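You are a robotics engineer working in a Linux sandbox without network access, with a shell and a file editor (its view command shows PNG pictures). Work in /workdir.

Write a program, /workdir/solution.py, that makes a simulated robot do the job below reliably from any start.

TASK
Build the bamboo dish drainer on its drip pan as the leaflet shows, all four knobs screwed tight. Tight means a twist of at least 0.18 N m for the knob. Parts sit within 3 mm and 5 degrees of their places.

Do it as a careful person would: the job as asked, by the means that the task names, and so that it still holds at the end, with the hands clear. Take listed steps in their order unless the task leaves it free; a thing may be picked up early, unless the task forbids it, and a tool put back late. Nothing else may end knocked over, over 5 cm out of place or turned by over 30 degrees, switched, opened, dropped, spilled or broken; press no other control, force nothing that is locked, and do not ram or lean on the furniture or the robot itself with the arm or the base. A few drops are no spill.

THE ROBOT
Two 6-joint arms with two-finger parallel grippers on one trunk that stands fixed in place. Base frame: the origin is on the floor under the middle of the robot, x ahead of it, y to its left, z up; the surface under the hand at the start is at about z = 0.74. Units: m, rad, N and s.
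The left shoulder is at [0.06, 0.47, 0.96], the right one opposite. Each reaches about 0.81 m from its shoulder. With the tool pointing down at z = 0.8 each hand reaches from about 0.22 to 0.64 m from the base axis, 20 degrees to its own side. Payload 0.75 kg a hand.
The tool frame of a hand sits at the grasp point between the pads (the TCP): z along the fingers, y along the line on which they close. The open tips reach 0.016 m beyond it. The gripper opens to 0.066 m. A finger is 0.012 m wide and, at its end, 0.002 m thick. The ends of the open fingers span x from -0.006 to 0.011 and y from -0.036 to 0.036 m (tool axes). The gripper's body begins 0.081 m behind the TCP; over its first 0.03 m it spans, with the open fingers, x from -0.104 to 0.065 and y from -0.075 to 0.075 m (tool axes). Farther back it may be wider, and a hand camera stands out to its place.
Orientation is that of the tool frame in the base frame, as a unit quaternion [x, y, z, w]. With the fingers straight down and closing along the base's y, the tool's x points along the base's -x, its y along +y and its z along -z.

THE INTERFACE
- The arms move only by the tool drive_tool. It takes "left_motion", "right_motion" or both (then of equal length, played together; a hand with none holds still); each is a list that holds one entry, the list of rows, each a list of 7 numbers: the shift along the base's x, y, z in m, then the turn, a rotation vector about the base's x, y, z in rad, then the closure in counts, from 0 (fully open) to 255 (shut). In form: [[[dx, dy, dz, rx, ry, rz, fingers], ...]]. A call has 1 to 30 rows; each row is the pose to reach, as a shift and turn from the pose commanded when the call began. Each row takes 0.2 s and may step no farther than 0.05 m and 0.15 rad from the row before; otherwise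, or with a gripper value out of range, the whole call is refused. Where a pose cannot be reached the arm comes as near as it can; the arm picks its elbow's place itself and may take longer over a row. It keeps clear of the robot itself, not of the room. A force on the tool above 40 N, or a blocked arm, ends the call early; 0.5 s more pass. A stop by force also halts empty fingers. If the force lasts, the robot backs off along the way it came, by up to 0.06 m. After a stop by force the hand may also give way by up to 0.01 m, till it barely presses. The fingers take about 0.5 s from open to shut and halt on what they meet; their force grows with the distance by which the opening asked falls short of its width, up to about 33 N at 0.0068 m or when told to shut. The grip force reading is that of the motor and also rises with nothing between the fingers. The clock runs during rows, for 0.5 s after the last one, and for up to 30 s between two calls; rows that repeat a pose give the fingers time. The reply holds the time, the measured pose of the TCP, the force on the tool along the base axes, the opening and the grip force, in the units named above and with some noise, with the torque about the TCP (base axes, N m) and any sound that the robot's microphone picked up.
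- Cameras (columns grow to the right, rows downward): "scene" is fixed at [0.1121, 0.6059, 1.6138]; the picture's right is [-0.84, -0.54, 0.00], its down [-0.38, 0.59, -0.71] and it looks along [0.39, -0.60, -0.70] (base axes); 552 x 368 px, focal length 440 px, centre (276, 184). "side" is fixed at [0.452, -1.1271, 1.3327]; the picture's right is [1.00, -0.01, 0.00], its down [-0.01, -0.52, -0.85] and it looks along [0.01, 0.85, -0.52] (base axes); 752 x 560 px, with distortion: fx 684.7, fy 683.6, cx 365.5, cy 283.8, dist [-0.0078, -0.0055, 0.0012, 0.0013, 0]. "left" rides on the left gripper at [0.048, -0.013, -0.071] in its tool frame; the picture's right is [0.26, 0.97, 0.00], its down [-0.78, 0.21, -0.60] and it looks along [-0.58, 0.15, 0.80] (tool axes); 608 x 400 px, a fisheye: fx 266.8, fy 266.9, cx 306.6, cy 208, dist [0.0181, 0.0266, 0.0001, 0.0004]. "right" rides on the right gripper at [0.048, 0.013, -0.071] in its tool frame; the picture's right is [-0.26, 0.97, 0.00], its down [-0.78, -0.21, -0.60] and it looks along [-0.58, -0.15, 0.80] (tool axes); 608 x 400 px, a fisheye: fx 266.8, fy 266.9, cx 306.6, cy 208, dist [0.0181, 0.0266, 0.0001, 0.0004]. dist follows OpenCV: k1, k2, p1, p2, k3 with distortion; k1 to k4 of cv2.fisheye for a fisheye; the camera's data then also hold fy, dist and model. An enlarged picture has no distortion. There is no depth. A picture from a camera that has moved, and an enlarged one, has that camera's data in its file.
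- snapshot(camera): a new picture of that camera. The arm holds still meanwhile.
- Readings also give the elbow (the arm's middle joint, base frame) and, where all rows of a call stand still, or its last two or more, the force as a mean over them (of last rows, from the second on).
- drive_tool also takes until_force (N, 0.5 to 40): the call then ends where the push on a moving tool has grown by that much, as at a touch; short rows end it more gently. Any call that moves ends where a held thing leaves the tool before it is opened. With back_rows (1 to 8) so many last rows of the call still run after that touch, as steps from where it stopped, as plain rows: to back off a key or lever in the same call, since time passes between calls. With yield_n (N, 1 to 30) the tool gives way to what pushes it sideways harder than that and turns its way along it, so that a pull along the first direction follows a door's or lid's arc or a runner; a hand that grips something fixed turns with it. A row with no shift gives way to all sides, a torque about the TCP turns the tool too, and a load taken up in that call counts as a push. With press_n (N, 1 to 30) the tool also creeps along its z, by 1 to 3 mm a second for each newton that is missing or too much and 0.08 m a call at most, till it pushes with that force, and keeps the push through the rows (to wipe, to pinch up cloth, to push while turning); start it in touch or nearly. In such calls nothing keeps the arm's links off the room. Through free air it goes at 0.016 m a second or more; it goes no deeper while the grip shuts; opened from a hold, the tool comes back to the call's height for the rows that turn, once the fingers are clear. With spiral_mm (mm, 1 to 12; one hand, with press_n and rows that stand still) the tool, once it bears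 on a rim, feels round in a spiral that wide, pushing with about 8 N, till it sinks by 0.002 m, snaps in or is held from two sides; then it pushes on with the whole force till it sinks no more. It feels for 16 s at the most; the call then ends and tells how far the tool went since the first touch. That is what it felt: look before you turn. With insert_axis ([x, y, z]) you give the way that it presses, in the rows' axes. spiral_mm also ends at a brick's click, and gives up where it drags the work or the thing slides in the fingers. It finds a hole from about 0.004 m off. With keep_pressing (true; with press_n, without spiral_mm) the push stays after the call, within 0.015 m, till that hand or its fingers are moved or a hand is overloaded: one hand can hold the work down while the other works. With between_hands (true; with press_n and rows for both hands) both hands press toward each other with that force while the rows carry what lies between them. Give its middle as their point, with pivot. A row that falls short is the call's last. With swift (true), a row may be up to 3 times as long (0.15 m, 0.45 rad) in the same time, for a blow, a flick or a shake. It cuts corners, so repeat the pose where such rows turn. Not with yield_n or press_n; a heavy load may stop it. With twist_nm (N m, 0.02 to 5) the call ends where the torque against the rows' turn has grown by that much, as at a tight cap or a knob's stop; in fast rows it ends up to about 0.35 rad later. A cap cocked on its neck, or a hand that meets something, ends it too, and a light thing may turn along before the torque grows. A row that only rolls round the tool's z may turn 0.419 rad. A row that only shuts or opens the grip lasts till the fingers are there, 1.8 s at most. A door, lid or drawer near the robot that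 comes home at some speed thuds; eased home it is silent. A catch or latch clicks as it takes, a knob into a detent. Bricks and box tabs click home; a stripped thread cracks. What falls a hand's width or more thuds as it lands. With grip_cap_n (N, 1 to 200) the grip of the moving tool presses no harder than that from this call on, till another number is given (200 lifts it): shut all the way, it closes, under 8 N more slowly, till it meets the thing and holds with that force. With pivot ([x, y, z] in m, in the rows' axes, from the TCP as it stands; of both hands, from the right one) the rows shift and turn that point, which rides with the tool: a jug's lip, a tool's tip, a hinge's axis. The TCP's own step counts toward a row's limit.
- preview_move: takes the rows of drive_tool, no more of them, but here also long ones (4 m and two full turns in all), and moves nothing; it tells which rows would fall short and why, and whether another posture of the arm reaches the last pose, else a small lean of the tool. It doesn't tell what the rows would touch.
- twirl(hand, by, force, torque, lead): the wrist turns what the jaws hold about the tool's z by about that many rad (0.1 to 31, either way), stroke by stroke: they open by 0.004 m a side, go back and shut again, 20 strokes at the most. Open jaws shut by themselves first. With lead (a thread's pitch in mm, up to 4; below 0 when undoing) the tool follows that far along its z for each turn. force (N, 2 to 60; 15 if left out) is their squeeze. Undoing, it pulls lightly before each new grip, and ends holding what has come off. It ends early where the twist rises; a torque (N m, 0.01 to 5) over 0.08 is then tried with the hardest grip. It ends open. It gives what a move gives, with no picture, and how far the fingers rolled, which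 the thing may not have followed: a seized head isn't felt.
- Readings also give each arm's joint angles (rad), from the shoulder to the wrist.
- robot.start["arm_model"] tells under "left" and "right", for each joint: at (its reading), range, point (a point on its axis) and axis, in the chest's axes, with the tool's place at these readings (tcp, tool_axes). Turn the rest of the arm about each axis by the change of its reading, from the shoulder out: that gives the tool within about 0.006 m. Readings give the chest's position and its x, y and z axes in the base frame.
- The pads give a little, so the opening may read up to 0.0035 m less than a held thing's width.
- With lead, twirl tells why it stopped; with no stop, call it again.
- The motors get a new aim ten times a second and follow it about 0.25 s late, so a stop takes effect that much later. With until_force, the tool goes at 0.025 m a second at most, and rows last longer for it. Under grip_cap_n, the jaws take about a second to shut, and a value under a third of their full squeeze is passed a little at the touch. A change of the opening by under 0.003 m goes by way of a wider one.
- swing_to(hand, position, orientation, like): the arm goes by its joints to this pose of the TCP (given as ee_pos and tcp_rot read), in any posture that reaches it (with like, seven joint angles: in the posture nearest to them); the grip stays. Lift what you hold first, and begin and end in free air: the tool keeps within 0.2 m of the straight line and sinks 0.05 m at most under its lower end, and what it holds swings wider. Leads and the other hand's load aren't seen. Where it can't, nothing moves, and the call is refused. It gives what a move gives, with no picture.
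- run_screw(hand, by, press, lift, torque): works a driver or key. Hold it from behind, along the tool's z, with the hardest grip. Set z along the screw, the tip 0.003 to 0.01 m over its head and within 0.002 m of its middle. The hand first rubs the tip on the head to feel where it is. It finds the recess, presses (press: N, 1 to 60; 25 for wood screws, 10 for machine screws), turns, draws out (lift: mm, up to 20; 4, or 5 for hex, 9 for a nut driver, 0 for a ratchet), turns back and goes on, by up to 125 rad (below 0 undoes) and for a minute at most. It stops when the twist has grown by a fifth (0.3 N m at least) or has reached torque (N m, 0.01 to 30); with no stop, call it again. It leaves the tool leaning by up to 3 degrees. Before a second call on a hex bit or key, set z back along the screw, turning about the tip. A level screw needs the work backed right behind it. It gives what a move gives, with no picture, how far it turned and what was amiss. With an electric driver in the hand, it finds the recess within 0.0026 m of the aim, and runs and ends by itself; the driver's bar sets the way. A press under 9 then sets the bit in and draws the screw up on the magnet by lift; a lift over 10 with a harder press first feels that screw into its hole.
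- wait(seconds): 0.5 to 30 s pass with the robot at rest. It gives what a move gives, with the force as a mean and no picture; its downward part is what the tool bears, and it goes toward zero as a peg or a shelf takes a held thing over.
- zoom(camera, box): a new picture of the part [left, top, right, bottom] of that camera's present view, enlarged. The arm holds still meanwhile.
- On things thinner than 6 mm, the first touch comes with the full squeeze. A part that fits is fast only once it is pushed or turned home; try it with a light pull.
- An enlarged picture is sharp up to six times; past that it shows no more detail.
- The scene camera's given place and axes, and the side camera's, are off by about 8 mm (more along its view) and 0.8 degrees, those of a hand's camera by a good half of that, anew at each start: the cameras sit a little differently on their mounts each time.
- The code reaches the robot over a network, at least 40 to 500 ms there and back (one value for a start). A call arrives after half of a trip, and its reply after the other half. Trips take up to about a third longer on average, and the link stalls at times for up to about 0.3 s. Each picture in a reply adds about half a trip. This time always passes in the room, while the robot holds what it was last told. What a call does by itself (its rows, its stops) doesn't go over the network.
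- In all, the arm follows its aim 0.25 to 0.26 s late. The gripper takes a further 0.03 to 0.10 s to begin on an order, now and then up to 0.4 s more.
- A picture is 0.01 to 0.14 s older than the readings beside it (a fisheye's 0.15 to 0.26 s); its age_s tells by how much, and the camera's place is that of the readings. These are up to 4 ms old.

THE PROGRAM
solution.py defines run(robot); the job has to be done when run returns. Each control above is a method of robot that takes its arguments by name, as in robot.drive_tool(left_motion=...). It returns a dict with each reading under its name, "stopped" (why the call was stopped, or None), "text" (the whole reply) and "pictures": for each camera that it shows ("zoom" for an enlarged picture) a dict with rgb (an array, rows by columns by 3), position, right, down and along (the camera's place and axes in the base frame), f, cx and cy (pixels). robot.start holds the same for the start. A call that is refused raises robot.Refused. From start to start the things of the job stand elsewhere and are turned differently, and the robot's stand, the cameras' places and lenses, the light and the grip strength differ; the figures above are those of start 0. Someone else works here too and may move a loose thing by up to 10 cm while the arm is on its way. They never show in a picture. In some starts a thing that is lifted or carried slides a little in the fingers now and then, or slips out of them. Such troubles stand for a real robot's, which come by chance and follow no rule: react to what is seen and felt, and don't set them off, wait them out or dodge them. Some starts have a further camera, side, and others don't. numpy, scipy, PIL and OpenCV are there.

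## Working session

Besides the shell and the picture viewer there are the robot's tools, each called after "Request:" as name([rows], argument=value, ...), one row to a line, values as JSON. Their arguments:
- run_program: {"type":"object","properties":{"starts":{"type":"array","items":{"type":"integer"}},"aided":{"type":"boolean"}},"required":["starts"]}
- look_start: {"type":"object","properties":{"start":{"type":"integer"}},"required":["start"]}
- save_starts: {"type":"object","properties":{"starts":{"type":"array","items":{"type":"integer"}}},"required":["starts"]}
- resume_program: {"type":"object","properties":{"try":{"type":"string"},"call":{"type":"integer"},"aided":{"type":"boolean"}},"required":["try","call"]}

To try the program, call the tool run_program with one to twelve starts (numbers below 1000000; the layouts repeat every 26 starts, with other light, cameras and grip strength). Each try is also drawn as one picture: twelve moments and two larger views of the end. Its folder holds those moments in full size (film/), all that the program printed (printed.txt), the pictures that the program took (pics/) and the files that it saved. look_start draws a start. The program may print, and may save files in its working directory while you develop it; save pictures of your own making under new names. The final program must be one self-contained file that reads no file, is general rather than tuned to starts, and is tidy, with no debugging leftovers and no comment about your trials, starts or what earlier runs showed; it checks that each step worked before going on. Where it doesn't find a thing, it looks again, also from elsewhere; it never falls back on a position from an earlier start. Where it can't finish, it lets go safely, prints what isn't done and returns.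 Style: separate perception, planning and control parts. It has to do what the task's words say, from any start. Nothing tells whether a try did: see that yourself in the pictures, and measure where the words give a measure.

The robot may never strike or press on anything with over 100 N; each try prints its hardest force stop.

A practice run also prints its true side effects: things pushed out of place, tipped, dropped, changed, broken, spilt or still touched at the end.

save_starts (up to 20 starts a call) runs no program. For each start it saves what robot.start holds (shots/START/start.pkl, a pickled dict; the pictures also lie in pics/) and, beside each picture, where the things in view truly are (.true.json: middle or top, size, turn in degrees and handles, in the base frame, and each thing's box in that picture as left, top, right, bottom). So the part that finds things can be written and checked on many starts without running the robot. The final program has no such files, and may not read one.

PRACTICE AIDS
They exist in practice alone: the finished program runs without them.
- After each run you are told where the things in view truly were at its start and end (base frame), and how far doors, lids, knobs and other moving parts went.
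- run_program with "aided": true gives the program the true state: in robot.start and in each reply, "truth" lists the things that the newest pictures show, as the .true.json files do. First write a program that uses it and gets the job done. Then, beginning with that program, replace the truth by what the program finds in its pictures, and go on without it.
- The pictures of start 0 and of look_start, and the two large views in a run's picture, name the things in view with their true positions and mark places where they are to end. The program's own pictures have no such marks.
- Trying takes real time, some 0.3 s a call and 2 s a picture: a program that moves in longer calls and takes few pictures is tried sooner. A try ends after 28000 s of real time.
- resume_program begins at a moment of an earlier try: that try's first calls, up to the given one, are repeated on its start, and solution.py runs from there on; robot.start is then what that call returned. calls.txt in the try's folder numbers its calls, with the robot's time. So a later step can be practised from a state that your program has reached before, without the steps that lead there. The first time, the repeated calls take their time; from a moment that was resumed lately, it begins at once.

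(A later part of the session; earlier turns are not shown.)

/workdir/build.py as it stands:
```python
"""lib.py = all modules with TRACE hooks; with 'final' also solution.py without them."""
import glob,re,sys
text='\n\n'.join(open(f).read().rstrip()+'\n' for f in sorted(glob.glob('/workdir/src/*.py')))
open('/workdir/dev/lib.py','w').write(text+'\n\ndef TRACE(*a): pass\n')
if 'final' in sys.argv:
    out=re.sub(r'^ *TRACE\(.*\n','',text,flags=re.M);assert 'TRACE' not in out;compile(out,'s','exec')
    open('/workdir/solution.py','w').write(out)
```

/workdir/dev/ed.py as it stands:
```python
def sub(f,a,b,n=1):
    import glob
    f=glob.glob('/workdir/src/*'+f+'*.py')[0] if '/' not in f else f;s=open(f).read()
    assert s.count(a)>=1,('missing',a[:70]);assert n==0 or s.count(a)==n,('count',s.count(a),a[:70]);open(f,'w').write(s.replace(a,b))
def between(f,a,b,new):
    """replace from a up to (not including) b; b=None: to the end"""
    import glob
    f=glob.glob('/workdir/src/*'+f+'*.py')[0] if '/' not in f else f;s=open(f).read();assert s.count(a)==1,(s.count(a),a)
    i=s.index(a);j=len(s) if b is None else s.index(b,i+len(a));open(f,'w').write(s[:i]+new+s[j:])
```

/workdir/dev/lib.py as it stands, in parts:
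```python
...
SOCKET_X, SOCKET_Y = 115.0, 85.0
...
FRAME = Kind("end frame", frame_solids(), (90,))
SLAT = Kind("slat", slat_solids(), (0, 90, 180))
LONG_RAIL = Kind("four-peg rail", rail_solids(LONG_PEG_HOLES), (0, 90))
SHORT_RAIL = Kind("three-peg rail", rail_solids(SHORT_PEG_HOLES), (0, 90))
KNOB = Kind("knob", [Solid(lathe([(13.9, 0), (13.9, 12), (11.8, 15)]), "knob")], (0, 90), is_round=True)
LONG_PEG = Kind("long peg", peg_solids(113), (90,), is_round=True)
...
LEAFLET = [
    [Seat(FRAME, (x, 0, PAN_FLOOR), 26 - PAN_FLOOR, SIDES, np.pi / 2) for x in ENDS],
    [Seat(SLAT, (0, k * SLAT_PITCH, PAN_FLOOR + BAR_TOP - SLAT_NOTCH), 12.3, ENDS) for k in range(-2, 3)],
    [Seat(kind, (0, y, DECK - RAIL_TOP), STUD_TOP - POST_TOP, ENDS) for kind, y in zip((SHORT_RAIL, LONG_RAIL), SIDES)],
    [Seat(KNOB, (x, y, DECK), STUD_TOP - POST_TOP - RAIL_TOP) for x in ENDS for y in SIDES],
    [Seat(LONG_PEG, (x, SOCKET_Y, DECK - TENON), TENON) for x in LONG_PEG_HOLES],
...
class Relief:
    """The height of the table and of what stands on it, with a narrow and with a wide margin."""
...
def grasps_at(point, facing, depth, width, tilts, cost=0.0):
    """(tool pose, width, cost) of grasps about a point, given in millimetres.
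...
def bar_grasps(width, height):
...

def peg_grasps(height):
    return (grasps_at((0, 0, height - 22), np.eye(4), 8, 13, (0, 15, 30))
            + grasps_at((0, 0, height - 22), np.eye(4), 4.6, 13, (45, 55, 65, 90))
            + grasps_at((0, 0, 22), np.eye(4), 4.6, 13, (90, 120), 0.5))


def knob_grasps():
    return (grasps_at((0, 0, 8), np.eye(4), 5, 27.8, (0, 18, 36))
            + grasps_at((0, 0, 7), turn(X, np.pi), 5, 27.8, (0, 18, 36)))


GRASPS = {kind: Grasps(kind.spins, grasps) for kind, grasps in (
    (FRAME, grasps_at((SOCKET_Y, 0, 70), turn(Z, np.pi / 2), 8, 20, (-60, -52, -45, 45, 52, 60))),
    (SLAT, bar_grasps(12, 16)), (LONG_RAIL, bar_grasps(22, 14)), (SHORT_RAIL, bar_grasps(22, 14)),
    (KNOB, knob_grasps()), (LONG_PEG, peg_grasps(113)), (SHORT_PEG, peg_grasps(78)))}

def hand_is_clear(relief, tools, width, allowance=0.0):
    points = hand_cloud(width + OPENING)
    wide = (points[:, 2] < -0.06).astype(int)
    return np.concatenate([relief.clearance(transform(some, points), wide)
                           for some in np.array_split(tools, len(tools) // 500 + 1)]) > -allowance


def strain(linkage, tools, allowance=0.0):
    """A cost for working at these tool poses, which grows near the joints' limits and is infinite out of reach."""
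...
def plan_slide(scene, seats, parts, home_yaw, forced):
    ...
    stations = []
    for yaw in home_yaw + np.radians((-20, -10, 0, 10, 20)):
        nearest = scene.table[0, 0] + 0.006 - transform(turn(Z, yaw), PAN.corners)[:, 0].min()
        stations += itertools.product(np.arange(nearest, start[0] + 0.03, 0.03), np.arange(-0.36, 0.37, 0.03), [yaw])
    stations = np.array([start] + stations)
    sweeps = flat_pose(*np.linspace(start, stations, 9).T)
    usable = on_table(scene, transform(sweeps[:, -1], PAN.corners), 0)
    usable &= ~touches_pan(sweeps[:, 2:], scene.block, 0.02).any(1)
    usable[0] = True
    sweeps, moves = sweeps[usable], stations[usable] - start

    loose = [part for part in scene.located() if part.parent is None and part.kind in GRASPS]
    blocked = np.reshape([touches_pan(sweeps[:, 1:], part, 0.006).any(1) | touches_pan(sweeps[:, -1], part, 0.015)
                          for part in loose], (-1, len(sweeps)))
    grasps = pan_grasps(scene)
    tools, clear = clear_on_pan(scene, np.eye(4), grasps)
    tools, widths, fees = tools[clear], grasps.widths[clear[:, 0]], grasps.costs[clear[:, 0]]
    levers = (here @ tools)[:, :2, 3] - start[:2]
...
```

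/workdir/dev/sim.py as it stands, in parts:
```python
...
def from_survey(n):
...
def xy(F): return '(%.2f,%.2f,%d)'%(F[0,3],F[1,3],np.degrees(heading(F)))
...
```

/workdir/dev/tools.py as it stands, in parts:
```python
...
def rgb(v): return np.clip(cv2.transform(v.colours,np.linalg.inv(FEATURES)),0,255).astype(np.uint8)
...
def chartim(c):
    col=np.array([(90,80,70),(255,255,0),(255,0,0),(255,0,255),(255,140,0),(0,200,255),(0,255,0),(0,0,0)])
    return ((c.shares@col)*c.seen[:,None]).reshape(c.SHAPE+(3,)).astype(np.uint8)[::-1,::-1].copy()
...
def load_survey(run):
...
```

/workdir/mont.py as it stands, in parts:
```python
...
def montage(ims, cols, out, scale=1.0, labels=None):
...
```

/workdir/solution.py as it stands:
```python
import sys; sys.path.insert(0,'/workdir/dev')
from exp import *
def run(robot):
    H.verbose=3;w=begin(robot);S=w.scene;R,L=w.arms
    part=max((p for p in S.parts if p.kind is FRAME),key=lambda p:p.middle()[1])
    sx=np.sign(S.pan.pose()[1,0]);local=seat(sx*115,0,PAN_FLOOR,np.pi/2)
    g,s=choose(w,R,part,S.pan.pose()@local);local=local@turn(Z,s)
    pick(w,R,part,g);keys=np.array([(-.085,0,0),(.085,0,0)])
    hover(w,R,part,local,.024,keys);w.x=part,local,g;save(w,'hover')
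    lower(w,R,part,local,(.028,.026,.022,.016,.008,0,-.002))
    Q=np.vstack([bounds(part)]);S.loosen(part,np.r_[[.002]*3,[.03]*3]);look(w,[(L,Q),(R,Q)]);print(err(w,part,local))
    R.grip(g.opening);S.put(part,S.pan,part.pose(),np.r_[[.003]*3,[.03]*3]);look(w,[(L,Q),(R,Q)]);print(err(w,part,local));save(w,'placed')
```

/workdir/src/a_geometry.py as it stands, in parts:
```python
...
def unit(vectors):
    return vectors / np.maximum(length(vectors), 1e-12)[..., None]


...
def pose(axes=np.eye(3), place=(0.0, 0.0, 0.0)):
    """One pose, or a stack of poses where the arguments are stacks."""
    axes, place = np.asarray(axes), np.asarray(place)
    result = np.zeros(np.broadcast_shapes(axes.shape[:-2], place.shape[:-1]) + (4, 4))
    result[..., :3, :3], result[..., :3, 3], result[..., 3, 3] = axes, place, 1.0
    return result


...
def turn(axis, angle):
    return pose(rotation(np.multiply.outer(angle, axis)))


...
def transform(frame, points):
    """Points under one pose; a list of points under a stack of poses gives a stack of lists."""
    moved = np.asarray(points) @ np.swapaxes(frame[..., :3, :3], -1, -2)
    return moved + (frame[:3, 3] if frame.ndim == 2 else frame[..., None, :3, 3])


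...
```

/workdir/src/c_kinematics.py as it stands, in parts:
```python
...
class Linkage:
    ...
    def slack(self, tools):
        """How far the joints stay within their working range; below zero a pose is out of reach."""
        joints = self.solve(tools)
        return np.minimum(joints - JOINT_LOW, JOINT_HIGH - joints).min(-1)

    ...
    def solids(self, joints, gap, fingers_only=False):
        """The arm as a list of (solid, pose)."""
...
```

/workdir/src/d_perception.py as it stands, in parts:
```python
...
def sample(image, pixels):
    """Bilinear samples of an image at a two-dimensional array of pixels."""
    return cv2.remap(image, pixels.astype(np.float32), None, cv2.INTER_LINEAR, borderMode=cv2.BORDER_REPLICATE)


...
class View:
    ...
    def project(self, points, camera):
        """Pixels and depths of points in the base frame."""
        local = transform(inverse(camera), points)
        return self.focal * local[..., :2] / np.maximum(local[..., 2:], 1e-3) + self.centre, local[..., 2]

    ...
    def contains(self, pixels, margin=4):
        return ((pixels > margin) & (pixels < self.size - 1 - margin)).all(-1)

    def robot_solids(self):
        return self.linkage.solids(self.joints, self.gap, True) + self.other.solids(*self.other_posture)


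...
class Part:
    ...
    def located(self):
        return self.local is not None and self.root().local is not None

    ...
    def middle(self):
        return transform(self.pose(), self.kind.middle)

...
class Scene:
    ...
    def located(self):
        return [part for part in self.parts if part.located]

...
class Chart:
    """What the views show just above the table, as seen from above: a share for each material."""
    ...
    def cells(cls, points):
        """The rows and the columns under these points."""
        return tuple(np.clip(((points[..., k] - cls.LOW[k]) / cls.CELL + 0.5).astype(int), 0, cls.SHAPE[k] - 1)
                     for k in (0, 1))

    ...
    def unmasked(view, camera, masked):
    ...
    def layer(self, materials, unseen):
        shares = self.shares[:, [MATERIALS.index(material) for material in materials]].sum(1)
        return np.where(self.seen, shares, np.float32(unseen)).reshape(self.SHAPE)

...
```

View /workdir/pics/m1.png

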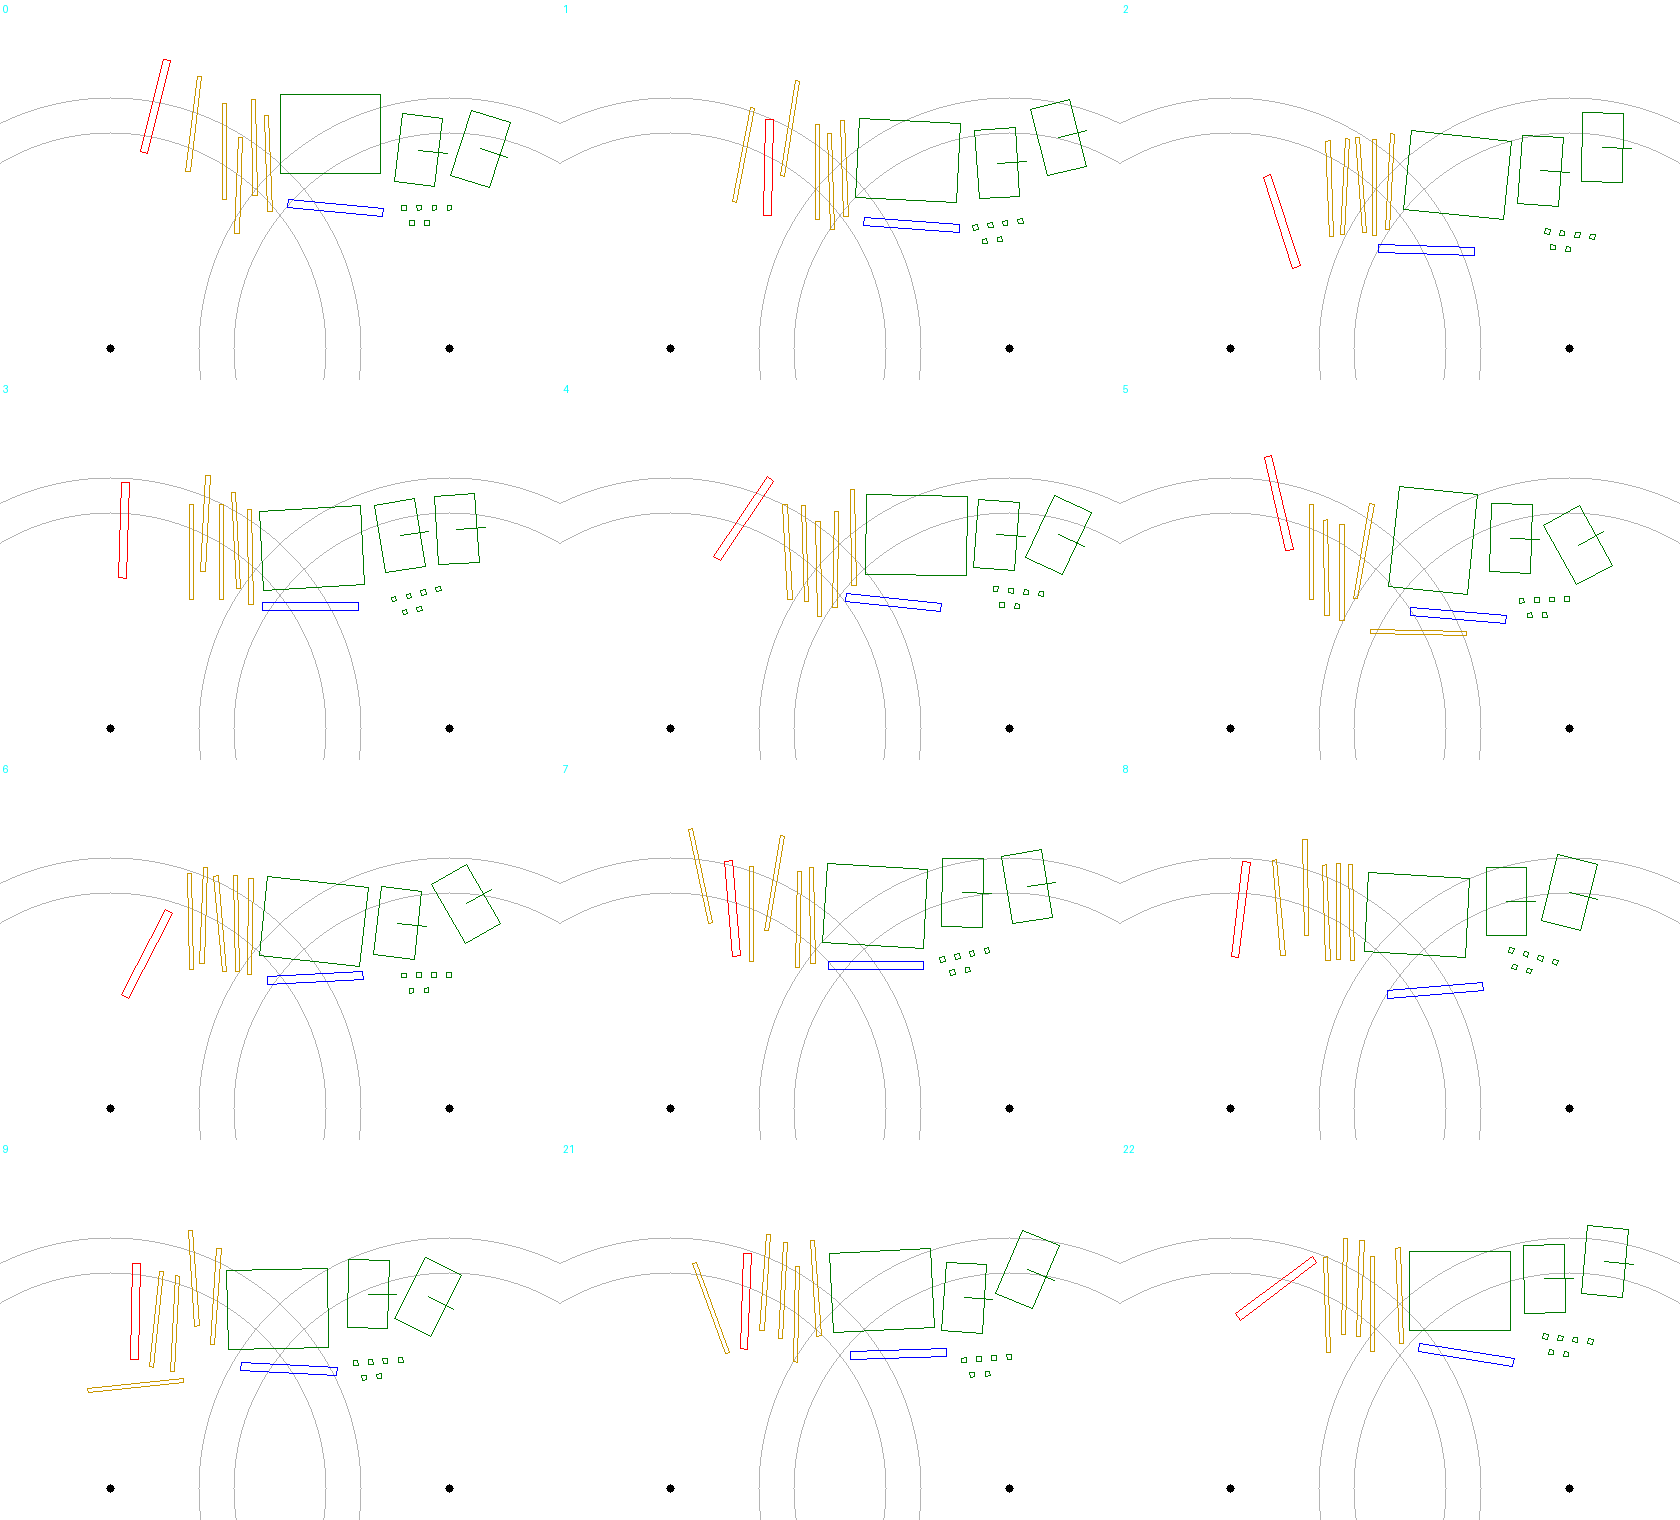

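```bash
cd /workdir && python3 build.py && cd dev && cat > d1.py <<'E'
from sim import *
for n in sys.argv[1:]:
    s=from_survey(n);R,L=s.linkages;G=GRASPS[FRAME]
    for p in [p for p in s.parts if p.kind is FRAME]:
        rel=Relief(s.solids([p])+s.fixtures);rel2=Relief(s.solids([p]))
        T=p.pose()@G.tools;st=strain(R,T);ok=np.isfinite(st)
        print(n,xy(p.pose()),'reach',ok.sum(),'clear',hand_is_clear(rel,T[ok],.02).sum() if ok.any() else 0,hand_is_clear(rel2,T[ok],.02).sum() if ok.any() else 0,'slack',R.slack(T[T[...,2,2]<0]).round(2))
    for x in LEAFLET[0]:
        T=s.pan.pose()@x.local@G.tools
        for l in (R,L):
            ok=np.isfinite(strain(l,T));print('   seat',l.name,ok.sum(),hand_is_clear(rel,T[ok],.02).sum() if ok.any() else 0,end='')
    print()
E
python3 d1.py 0 1 3 7 22
```

```text
0 (0.63,-0.50,-17) reach 6 clear 5 5 slack [ 0.4   0.41  0.36  0.37  0.32  0.33 -0.3  -0.3  -0.3  -0.3  -0.3  -0.3 ]
0 (0.62,-0.33,-6) reach 6 clear 0 0 slack [ 0.44  0.45  0.41  0.42  0.37  0.38 -0.3  -0.3  -0.3  -0.3  -0.3  -0.3 ]
   seat right 6 6   seat left 0 0   seat right 6 6   seat left 0 0
1 (0.63,-0.55,14) reach 0 clear 0 0 slack [-0.13 -0.09 -0.3  -0.3  -0.3  -0.3  -0.3  -0.3  -0.3  -0.3  -0.3  -0.3 ]
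1 (0.57,-0.38,4) reach 6 clear 0 0 slack [ 0.46  0.47  0.41  0.42  0.35  0.36 -0.3  -0.3  -0.3  -0.3  -0.3  -0.3 ]
   seat right 6 6   seat left 6 5   seat right 12 7   seat left 0 0
3 (0.61,-0.44,4) reach 6 clear 5 5 slack [ 0.31  0.32  0.25  0.26  0.19  0.2  -0.3  -0.3  -0.3  -0.3  -0.3  -0.3 ]
3 (0.59,-0.28,9) reach 6 clear 0 0 slack [ 0.39  0.4   0.34  0.35  0.29  0.3  -0.3  -0.3  -0.3  -0.3  -0.3  -0.3 ]
   seat right 6 6   seat left 6 5   seat right 8 4   seat left 0 0
7 (0.66,-0.46,9) reach 2 clear 2 2 slack [ 0.05  0.06 -0.06 -0.04 -0.21 -0.17 -0.29 -0.29 -0.29 -0.29 -0.29 -0.29]
7 (0.66,-0.28,0) reach 6 clear 0 0 slack [ 0.31  0.31  0.27  0.28  0.23  0.24 -0.29 -0.29 -0.29 -0.29 -0.29 -0.29]
   seat right 6 6   seat left 6 6   seat right 6 0   seat left 0 0
22 (0.69,-0.52,-5) reach 4 clear 4 4 slack [ 0.08  0.09  0.01  0.03 -0.06 -0.05 -0.3  -0.3  -0.3  -0.3  -0.3  -0.3 ]
22 (0.64,-0.35,0) reach 6 clear 0 0 slack [ 0.34  0.34  0.29  0.3   0.24  0.25 -0.3  -0.3  -0.3  -0.3  -0.3  -0.3 ]
   seat right 6 6   seat left 0 0   seat right 10 4   seat left 0 0
```

```bash
cd /workdir/dev && cat > e1.py <<'E'
from ed import *
sub('f_gr','''def peg_grasps(height):''','''def frame_grasps():
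    result = []
    for roll in (-12, 0, 12):
        result += grasps_at((SOCKET_Y, 0, 70), turn(Z, np.radians(90 + roll)), 8 - abs(roll) / 6, 20,
                            (-60, -52, -45, 45, 52, 60), abs(roll) / 12)
    for x, side in itertools.product((15, 45), (-1, 1)):
        result += grasps_at((x, 0, 41.9), turn(X, side * np.pi / 2), 7, 20.8, range(-36, 37, 12), x / 100)
    return result


def peg_grasps(height):''')
sub('f_gr','''    (FRAME, grasps_at((SOCKET_Y, 0, 70), turn(Z, np.pi / 2), 8, 20, (-60, -52, -45, 45, 52, 60))),
    (SLAT, bar_grasps(12, 16)), (LONG_RAIL, bar_grasps(22, 14)), (SHORT_RAIL, bar_grasps(22, 14)),
    (KNOB, knob_grasps()), (LONG_PEG''','''    (FRAME, frame_grasps()), (SLAT, bar_grasps(12, 16)), (LONG_RAIL, bar_grasps(22, 14)),
    (SHORT_RAIL, bar_grasps(22, 14)), (KNOB, knob_grasps()), (LONG_PEG''')
sub('f_gr','''    usable[0] = True
''','''    usable &= abs(stations - start) @ (1, 1, 0.2) > 0.025
    usable[0] = True
''')
E
python3 e1.py; cd ..; python3 build.py; cd dev; (python3 sim.py 0 1 2 3 4 5 > /tmp/a.txt &  python3 sim.py 6 7 8 9 21 22 > /tmp/b.txt; wait); cat /tmp/a.txt /tmp/b.txt | cut -c1-1100
```

```text
0 pan(0.65,-0.14,-89) table [ 0.35 -0.8   0.78  0.9 ] three:R0/0>(0.49,-0.63,-50) SLIDE:R(0.53,-0.15,-89) end:R85/45 end:R84/60 slat:L32/24:R32/36 slat:L32/36:R32/24 slat:L32/36:R32/24 slat:L32/36:R32/24 slat:L28/36:R32/36>(0.58,-0.56,-85) slat:R0/0 three:R0/0 four-:L58/24:R33/36 knob:L0/0>(0.48,0.54,98) knob:L0/0>(0.43,0.53,-59) SLIDE:L(0.47,0.33,-89) knob:L0/0 knob:L0/0 knob:L0/18>(0.45,0.69,-136) knob:L0/0 knob:R0/0>(0.43,-0.08,136) knob:L1/36>(0.47,0.67,-82) knob:L0/0 SLIDE:L(0.47,-0.12,-89) long:R3/15 long:R2/15 long:R3/30 long:R3/30 short:R0/0 short:R0/0 short:R0/0 t 11
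1 pan(0.58,-0.19,-92) table [ 0.31 -0.84  0.71  0.9 ] end:R84/45 end:R16/90>(0.61,-0.60,-73) end:R85/45 slat:R32/36 slat:R62/36 slat:L27/24>(0.48,-0.00,-162) slat:R32/12 slat:L32/12>(0.46,0.03,34) slat:R2/24 SLIDE:R(0.55,-0.15,-92) slat:L32/36:R32/24 three:R0/0 four-:L32/24:R33/36 SLIDE:R(0.49,-0.15,-92) knob:R0/0 knob:R0/18>(0.48,-0.61,148) knob:R0/0 knob:R2/36>(0.41,-0.72,96) knob:R0/0 SLIDE:R(0.46,-0.03,-72) knob:L0/0 long:R3/30 long:R3/30 long:R2/45 long:R0/45 short:R0/0 short:R0/0 short:R0/15 t 14
2 pan(0.53,-0.16,-96) table [ 0.25 -0.8   0.67  0.9 ] end:R85/45 end:R85/52 slat:R62/24 slat:R88/36 slat:L32/36:R32/24 slat:L32/36:R32/24 slat:L2/12>(0.41,0.07,84) slat:R2/24 three:R0/0 four-:L0/0>(0.38,0.10,-125) four-:R28/24 SLIDE:R(0.40,-0.21,-106) knob:L0/18>(0.41,0.00,10) knob:R0/0 knob:L0/18>(0.41,0.00,-169) knob:R0/0 knob:R0/18>(0.47,-0.65,-6) knob:R0/0 knob:R0/18>(0.47,-0.65,128) knob:R0/0 long:R0/0 long:R0/0 long:R0/0 long:R0/15 short:R0/0 short:R0/0 short:R0/0 t 13
3 pan(0.57,-0.09,-87) table [ 0.31 -0.75  0.69  0.65] end:R85/45 end:R15/90>(0.51,-0.58,-70) end:R85/45 three:R0/0>(0.57,-0.42,40) slat:L2/12>(0.49,0.35,6) knob:R1/18>(0.60,-0.29,-29) SLIDE:L(0.43,-0.06,-87) slat:L2/12 slat:L2/24 slat:L2/24 slat:L32/24 slat:L2/24>(0.41,0.46,-82) slat:L32/24 three:R0/0 four-:L2/12>(0.46,0.46,-110) four-:L33/36 knob:L0/0 knob:R0/0 knob:L0/0>(0.47,0.47,0) knob:L0/0>(0.41,0.46,29) SLIDE:L(0.43,0.27,-87) knob:L0/0 knob:L0/0 SLIDE:L(0.43,-0.12,-87) long:R0/0 long:R2/15 long:R2/15 long:R3/30 short:R0/0 short:R0/0 short:R0/0 t 9
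4 pan(0.59,-0.21,-91) table [ 0.31 -0.85  0.71  0.48] end:R85/45 end:R84/60 slat:R32/36 slat:R62/36 slat:R92/24 slat:L2/24>(0.49,0.02,4) slat:R32/24 SLIDE:R(0.54,-0.24,-91) slat:L32/24>(0.49,0.02,-175) slat:R32/24 three:R2/12 four-:L1/24>(0.42,0.06,-88) four-:R28/24 SLIDE:R(0.42,-0.24,-91) knob:R0/0 knob:L1/18>(0.36,-0.03,165) knob:R0/0 knob:L0/18>(0.36,-0.03,7) knob:R0/0 knob:L0/18>(0.36,-0.03,52) knob:R0/0 long:R0/0 long:R0/0 long:R0/0 long:R2/15 short:R0/0 short:R0/0 short:R0/0 t 10
5 pan(0.58,-0.09,174) table [ 0.31 -0.75  0.74  0.58] end:R85/45 end:R84/45 SLIDE:R(0.55,-0.18,174) slat:R0/0 slat:L32/24:R32/36 slat:L32/36:R32/24 slat:L32/36:R32/24 slat:L62/24:R32/24 three:R1/24 four-:L32/12:R30/90 knob:L0/0>(0.49,0.34,23) SLIDE:R(0.51,0.15,-165) knob:L0/0 knob:L0/0 knob:L2/18>(0.51,0.34,84) knob:L0/0 SLIDE:L(0.46,0.33,-175) knob:L2/18>(0.39,0.14,70) knob:L0/0 SLIDE:L(0.46,-0.06,-175) long:R0/0 long:R0/0 long:R2/15 long:R2/15 short:R3/15 short:R3/30 short:R0/45 t 10
6 pan(0.58,-0.10,-95) table [ 0.31 -0.75  0.71  0.68] end:R84/45 end:R15/90>(0.51,-0.58,-70) end:R85/45 three:R0/0>(0.55,-0.46,39) slat:L58/36>(0.57,0.42,124) knob:R0/0>(0.50,-0.56,96) knob:L2/18>(0.41,0.32,27) SLIDE:R(0.43,-0.06,-85) slat:L2/12 slat:L2/24 slat:L2/24 slat:L27/24 slat:L2/12>(0.46,0.51,-54) slat:L32/24 three:R0/0 four-:L62/24 knob:R0/0 knob:L0/0 SLIDE:R(0.43,0.03,-85) knob:L0/0 SLIDE:R(0.43,-0.06,-85) SLIDE:R(0.43,-0.09,-85) SLIDE:R(0.43,-0.12,-85) knob:L0/0>(0.38,0.09,-172) knob:R2/18>(0.50,-0.57,-138) knob:R0/0 long:R2/15 long:R3/15 long:R3/15 long:R3/30 short:R0/0 short:R0/0 short:R0/0 t 10
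7 pan(0.61,-0.10,-92) table [ 0.35 -0.75  0.74  0.56] end:R12/90>(0.59,-0.55,-60) end:R85/45 three:R0/0>(0.55,-0.47,-1) SLIDE:R(0.56,-0.09,-92) end:R12/90>(0.61,-0.55,-32) end:R85/45 knob:R0/0>(0.57,-0.37,-9) SLIDE:R(0.47,-0.09,-92) slat:L32/24 slat:L32/24 slat:L28/36 slat:L92/24 slat:L62/12:R32/36>(0.58,-0.62,32) slat:R2/12 three:R0/0 four-:L32/24:R33/36 knob:R0/0 knob:L0/0 knob:L2/18>(0.64,0.37,5) knob:L0/18>(0.65,0.41,-71) SLIDE:L(0.47,0.33,-92) knob:L0/0 knob:L0/0 SLIDE:L(0.47,-0.09,-92) long:R3/15 long:R3/30 long:R3/30 long:R0/45 short:R0/0 short:R0/0 short:R2/15 t 9
8 pan(0.60,-0.04,-92) table [ 0.36 -0.7   0.72  0.67] end:R12/90>(0.63,-0.52,-62) end:R85/52 end:R12/90:L85/45 three:R0/0>(0.56,-0.46,20) SLIDE:R(0.48,-0.03,-92) slat:L2/12 slat:L2/24 slat:L32/24 slat:L32/36 SLIDE:L(0.48,-0.06,-92) slat:L62/24:R32/24 three:R0/0 four-:L28/24:R63/36 knob:L0/0 knob:L0/0>(0.47,0.52,95) knob:L0/0>(0.53,0.52,-23) knob:L0/0>(0.51,0.57,-112) SLIDE:L(0.48,0.33,-92) knob:L0/0 knob:L0/0 knob:L0/0 SLIDE:L(0.48,-0.09,-92) long:R2/15 long:R3/30 long:R3/30 long:R0/45 short:R0/0 short:R0/0 short:R3/15 t 8
9 pan(0.56,0.01,-88) table [ 0.31 -0.65  0.68  0.68] end:R85/45 end:R13/90:L85/45 three:R2/12>(0.49,-0.36,23) knob:L0/0>(0.39,0.39,-130) SLIDE:R(0.43,0.00,-88) slat:L0/0 slat:L2/12 slat:L2/12 slat:L2/24 slat:L2/24 three:R0/0 four-:L57/12 knob:L0/0 knob:L0/0 knob:L0/0>(0.47,0.47,50) SLIDE:L(0.43,0.27,-88) knob:L0/0 knob:L0/0 SLIDE:L(0.43,0.00,-88) long:R2/15 long:R3/30 long:R0/45 long:R0/45 short:R0/0 short:R0/0 short:R2/15 t 6
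21 pan(0.61,-0.12,-87) table [ 0.31 -0.75  0.74  0.64] end:R85/45 end:R84/52 three:R0/0>(0.52,-0.49,23) knob:L2/18>(0.40,0.34,26) SLIDE:R(0.43,-0.15,-87) slat:L32/24 slat:L28/36 slat:L28/36 slat:L92/24 SLIDE:R(0.44,-0.15,-97) slat:L32/36:R32/24 three:R0/0 four-:L32/24:R33/36 knob:L0/0 knob:R1/36>(0.50,-0.56,81) knob:R0/0 knob:L0/0>(0.37,0.11,-172) knob:R2/36>(0.50,-0.56,-143) knob:R0/0 SLIDE:L(0.44,0.06,-97) knob:L0/0 long:R3/30 long:R3/45 long:R3/45 SLIDE:L(0.44,-0.09,-97) long:R3/30 short:R0/0 short:R0/0 short:R0/0 t 11
22 pan(0.61,-0.17,-90) table [ 0.35 -0.8   0.73  0.9 ] end:R85/52 end:R12/90>(0.64,-0.50,-59) end:R85/45 slat:R92/24 slat:L32/36:R32/24 slat:L32/36:R32/24 slat:L32/24:R32/36 SLIDE:R(0.58,-0.21,-100) slat:L32/36:R32/24 three:R0/0 four-:L32/24:R33/36 SLIDE:R(0.47,-0.21,-90) knob:R0/0 knob:R1/36>(0.45,-0.68,96) knob:R0/0 knob:L2/18>(0.49,0.00,145) knob:R0/18>(0.45,-0.68,-38) knob:R0/0 SLIDE:R(0.47,0.09,-90) knob:L2/18>(0.44,0.69,133) knob:L0/0 SLIDE:R(0.47,-0.21,-90) long:R0/0 long:R3/15 long:R2/15 long:R2/15 short:R0/0 short:R0/0 short:R0/0 t 13
```

```bash
cd /workdir/dev && cat > d2.py <<'E'
from sim import *
ims=[]
for n in sys.argv[1:]:
    s0=from_survey(n);s,V,tr=load_survey('/workdir/runs/010_start%s'%n)
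    for a,b in zip(s.linkages,s0.linkages): a.errors=b.errors
    acc=np.zeros(Chart.SHAPE+(3,));wt=np.zeros(Chart.SHAPE)+1e-9
    xs,ys=(lo+Chart.CELL*np.arange(c) for lo,c in zip(Chart.LOW,Chart.SHAPE));P=np.stack(np.broadcast_arrays(xs[:,None],ys,TABLE),-1)
    for v in V:
        c=v.pose();px,d=v.project(P,c);w=(d>0)*v.contains(px)*unit(P-c[:3,3])[...,2]**8;w=w*(sample(Chart.unmasked(v,c,v.robot_solids()),px)>0)
        acc+=sample(rgb(v),px)*w[...,None];wt+=w
    im=(acc/wt[...,None]).astype(np.uint8)
    ch=chartim(Chart(V,height=0))[::-1,::-1].copy()
    for i in (im,ch):
        (a,b),(c,d)=Chart.cells(s0.table);cv2.rectangle(i,(int(c),int(a)),(int(d),int(b)),(0,255,0));ims.append(i[::-1,::-1][100:470].copy())
montage(ims,2,'/workdir/pics/m2.png',.75)
E
python3 d2.py 0 1 22 4
```

```text
(no output)
```

View /workdir/pics/m2.png

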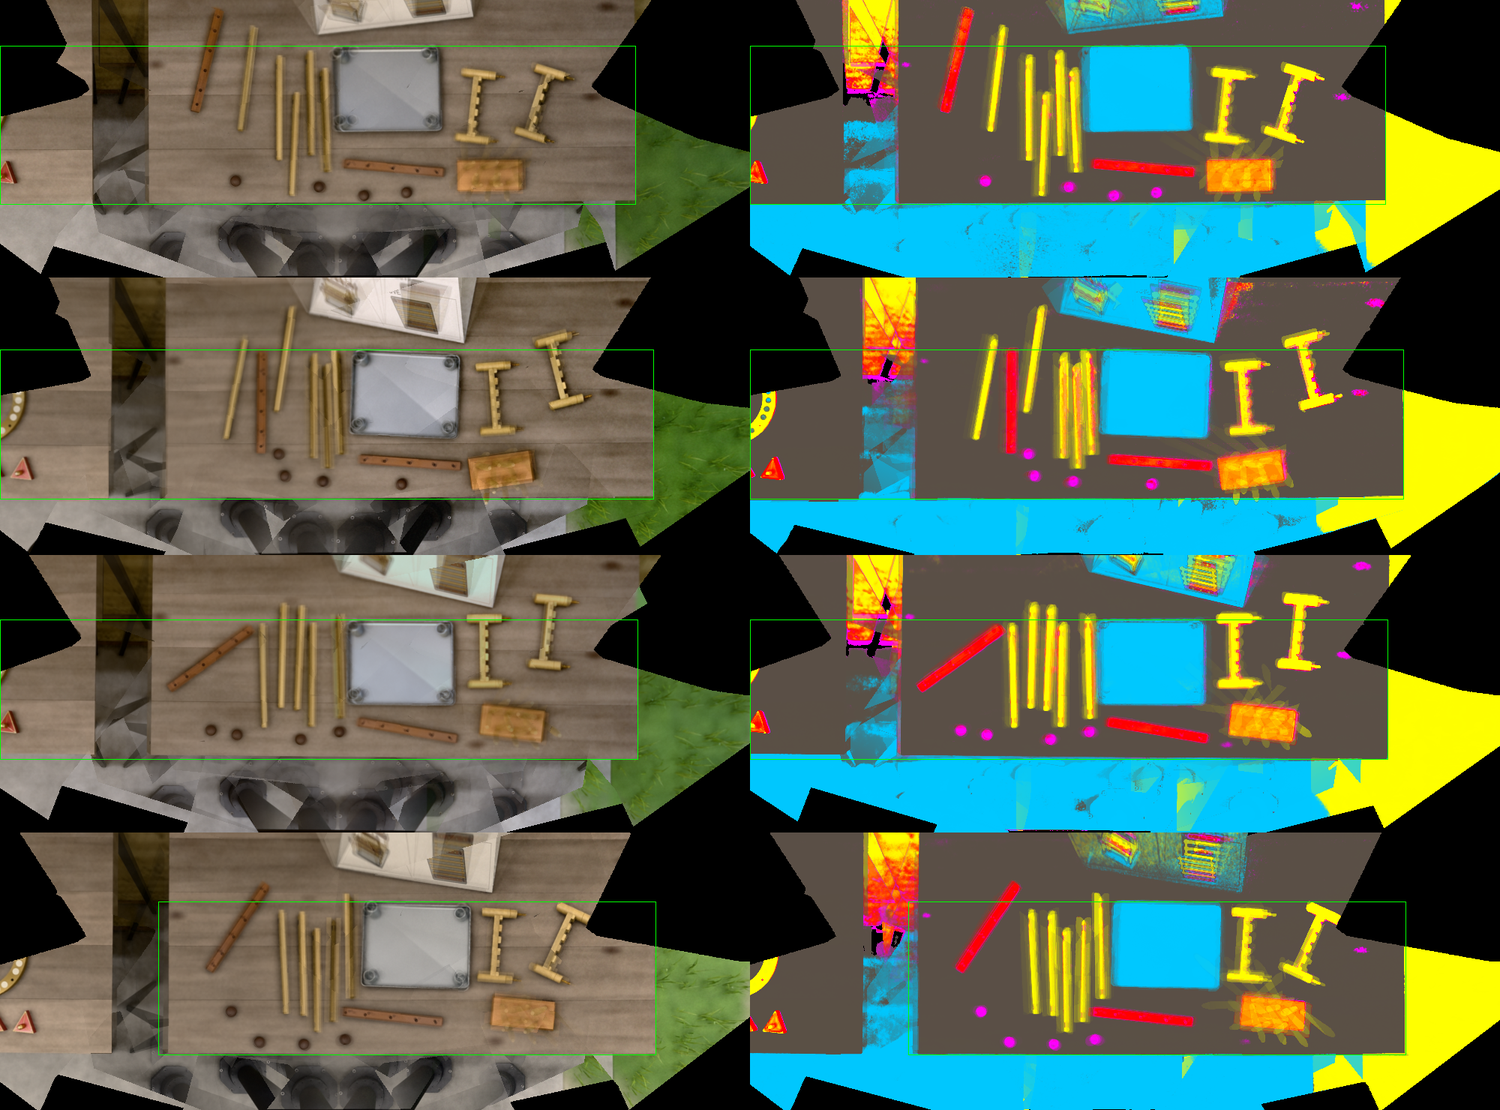

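```bash
cd /workdir/dev && cat > e1.py <<'E'
from ed import *
between('d_per','''    layer = Chart(views, height=0).layer(("table",), 0)''','''    far = transform(scene.pan.pose()''','''    layer = Chart(views, height=0).layer(("table",), 0)
    rows, columns = Chart.cells(np.vstack([transform(part.pose(), part.kind.corners) for part in scene.located()]))
    row, _ = Chart.cells(scene.pan.middle())

    def run_of_table(profile, least):
        return np.argmax(np.r_[profile, 0] < least)

    near = rows.min() - run_of_table(layer[rows.min()::-1, columns.min():columns.max()].mean(1), 0.5)
    across = layer[near + 5:row + 30].mean(0)
    right = columns.min() - run_of_table(across[columns.min()::-1], 0.6)
    left = columns.max() + run_of_table(across[columns.max():], 0.75)
''')
between('g_con','''class Workshop:''',None,'')
E
python3 e1.py; cd ..; python3 build.py; cd dev; rm ../runs/010*/scene2.pkl; cat > d3.py <<'E'
from sim import *
for n in sys.argv[1:]:
    s=from_survey(n);print(n,(s.table-s.pan.middle()[:2]).round(3).ravel(),s.table[0,0].round(3),s.block.middle()[:2]-s.pan.middle()[:2])
E
(python3 d3.py 0 1 2 3 4 5 > /tmp/a.txt &  python3 d3.py 6 7 8 9 21 22 > /tmp/b.txt; wait); cat /tmp/a.txt /tmp/b.txt; cat ../runs/014_start2/printed.txt | cut -c1-220 | tail -40
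```

```text
0 [-0.296 -0.658  0.121  0.642] 0.358 [-0.224 -0.269]
1 [-0.273 -0.659  0.124  0.643] 0.31 [-0.196 -0.252]
2 [-0.28  -0.635  0.134  0.661] 0.254 [-0.186 -0.307]
3 [-0.252 -0.659  0.125  0.647] 0.314 [-0.148 -0.293]
4 [-0.286 -0.634  0.123  0.666] 0.306 [-0.175 -0.281]
5 [-0.284 -0.657  0.158  0.647] 0.3 [-0.183 -0.309]
6 [-0.269 -0.656  0.132  0.646] 0.31 [-0.169 -0.312]
7 [-0.263 -0.65   0.125  0.656] 0.352 [-0.152 -0.252]
8 [-0.239 -0.651  0.124  0.649] 0.358 [-0.132 -0.317]
9 [-0.249 -0.66   0.123  0.644] 0.308 [-0.164 -0.281]
21 [-0.299 -0.633  0.126  0.673] 0.314 [-0.209 -0.29 ]
22 [-0.248 -0.629  0.12   0.671] 0.358 [-0.155 -0.295]
   [31] follow err [ 2.  6. -0. -1. -5. -0.]
   [33] follow err [-3.  0.  2.  6. -3. -9.]
calibrated True []
SAVED survey call 34 t 60.8
grasp 2 0.5559230313504955 [85.   7.3 73.7] [-0.    -0.707 -0.707] [-0.162  1.129  0.902  0.85   1.271 -1.973] [0.63  0.716 1.524 1.157 0.584 1.435]
   [35] follow err [ 3. 12. -9. -0. -7. -1.]
  [37] look pan:54/0.25 rail:6/0.27 frame:175/0.87 slat:3/1.00 slat:1/1.00 knob:1/1.00
   [38] follow err [ 0. -8. 10. -3.  1. -4.]
   [38] settle [ -1.8   0.1 -10.7  -1.5   1.    5.1]
   [39] settle [-1.5 -0.2  0.   1.3 15.4 -0.3]
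   [40] settle [-0.  -0.6 -0.  -4.1  4.3  1.3]
gap 0.0186 33.1
   [42] follow err [ 1. -9. -8.  1.  5.  5.]
lifted gap 0.0186 [ 9.8 -1.4 -4. ]
  [43] look pan:38/0.16 rail:4/0.79 frame:104/0.90
in hand moved [-0.6  0.3 -0.7 -6.7 -3.6 -0.7]
   [44] follow err [ -5.   1.  24.  27. -17. -39.]
   [45] follow err [ 6.  2. -5. -2.  4. 10.]
  [47] look pan:162/0.97 rail:13/1.00 rail:41/0.88 frame:251/0.91 slat:82/0.88 slat:249/0.99 slat:102/0.98 slat:329/0.88 slat:349/0.88 knob:15/0.93
in hand moved [-1.  -1.2  0.6 -2.7  5.7 -4.5] doubt 0.5 eye [0.01  0.088 0.254]
   [48] follow err [ 5.  3. -3. -3. -1.  5.]
err [ 1.5 -2.3 37.   1.2 -1.6 -1.9]
   [49] follow err [ -7.  -6.   2.  10.  -6. -14.]
  [51] look pan:144/0.80 rail:5/0.80 frame:4/1.00 frame:275/0.92 slat:69/0.91 slat:108/0.97 slat:92/0.93 slat:136/0.99 slat:289/0.87 knob:6/1.00
in hand moved [ 0.6 -0.1 -0.  -0.6 -8.   2.1] doubt 0.5 eye [-0.125  0.155  0.127]
   [52] follow err [-0. -2. -2. -5.  3. 10.]
err [ 0.   0.1 28.9 -0.4 -3.5  3. ]
SAVED hover call 52 t 103.2
  [53] to 0.028 err [-1.1  1.7 28.4  5.9 -6.4  9.8] [0.6 0.6 1.4]
  [54] to 0.026 err [ 0.3 -0.9 25.6  8.4 -9.8  7.2] [0.7 0.4 1.6]
  [55] to 0.022 err [  0.3   0.1  21.6   9.4 -11.    2.3] [ 0.9 -0.3  0.6]
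  [56] to 0.016 err [  0.9   1.1  18.9  11.  -18.2   8.8] [-0.2 -0.8  2.6]
  [57] to 0.008 err [ -0.2   1.1   8.6  14.7 -21.9  18.7] [0.5 1.  2.8]
  [58] to 0 err [  0.7   0.8   3.4  20.7 -17.8  11.5] [-0.4 -0.6  6.4]
  [59] to -0.002 err [  1.4   1.2   2.8  31.  -15.8   5. ] [-1.1 -1.5  9.6]
  [61] look pan:155/0.92 frame:15/1.00 frame:284/0.95 slat:56/0.74 slat:107/0.95 slat:83/0.84 slat:124/0.96 slat:226/0.88
[  1.2  -1.6   2.9 -14.9 -12.2   2.6]
  [64] look pan:177/0.93 frame:16/1.00 frame:320/0.96 slat:58/0.82 slat:107/0.97 slat:85/0.87 slat:124/0.96 slat:229/0.95
[ 0.8 -0.5  2.   0.7  1.7 -4.2]
SAVED placed call 64 t 113.5
```

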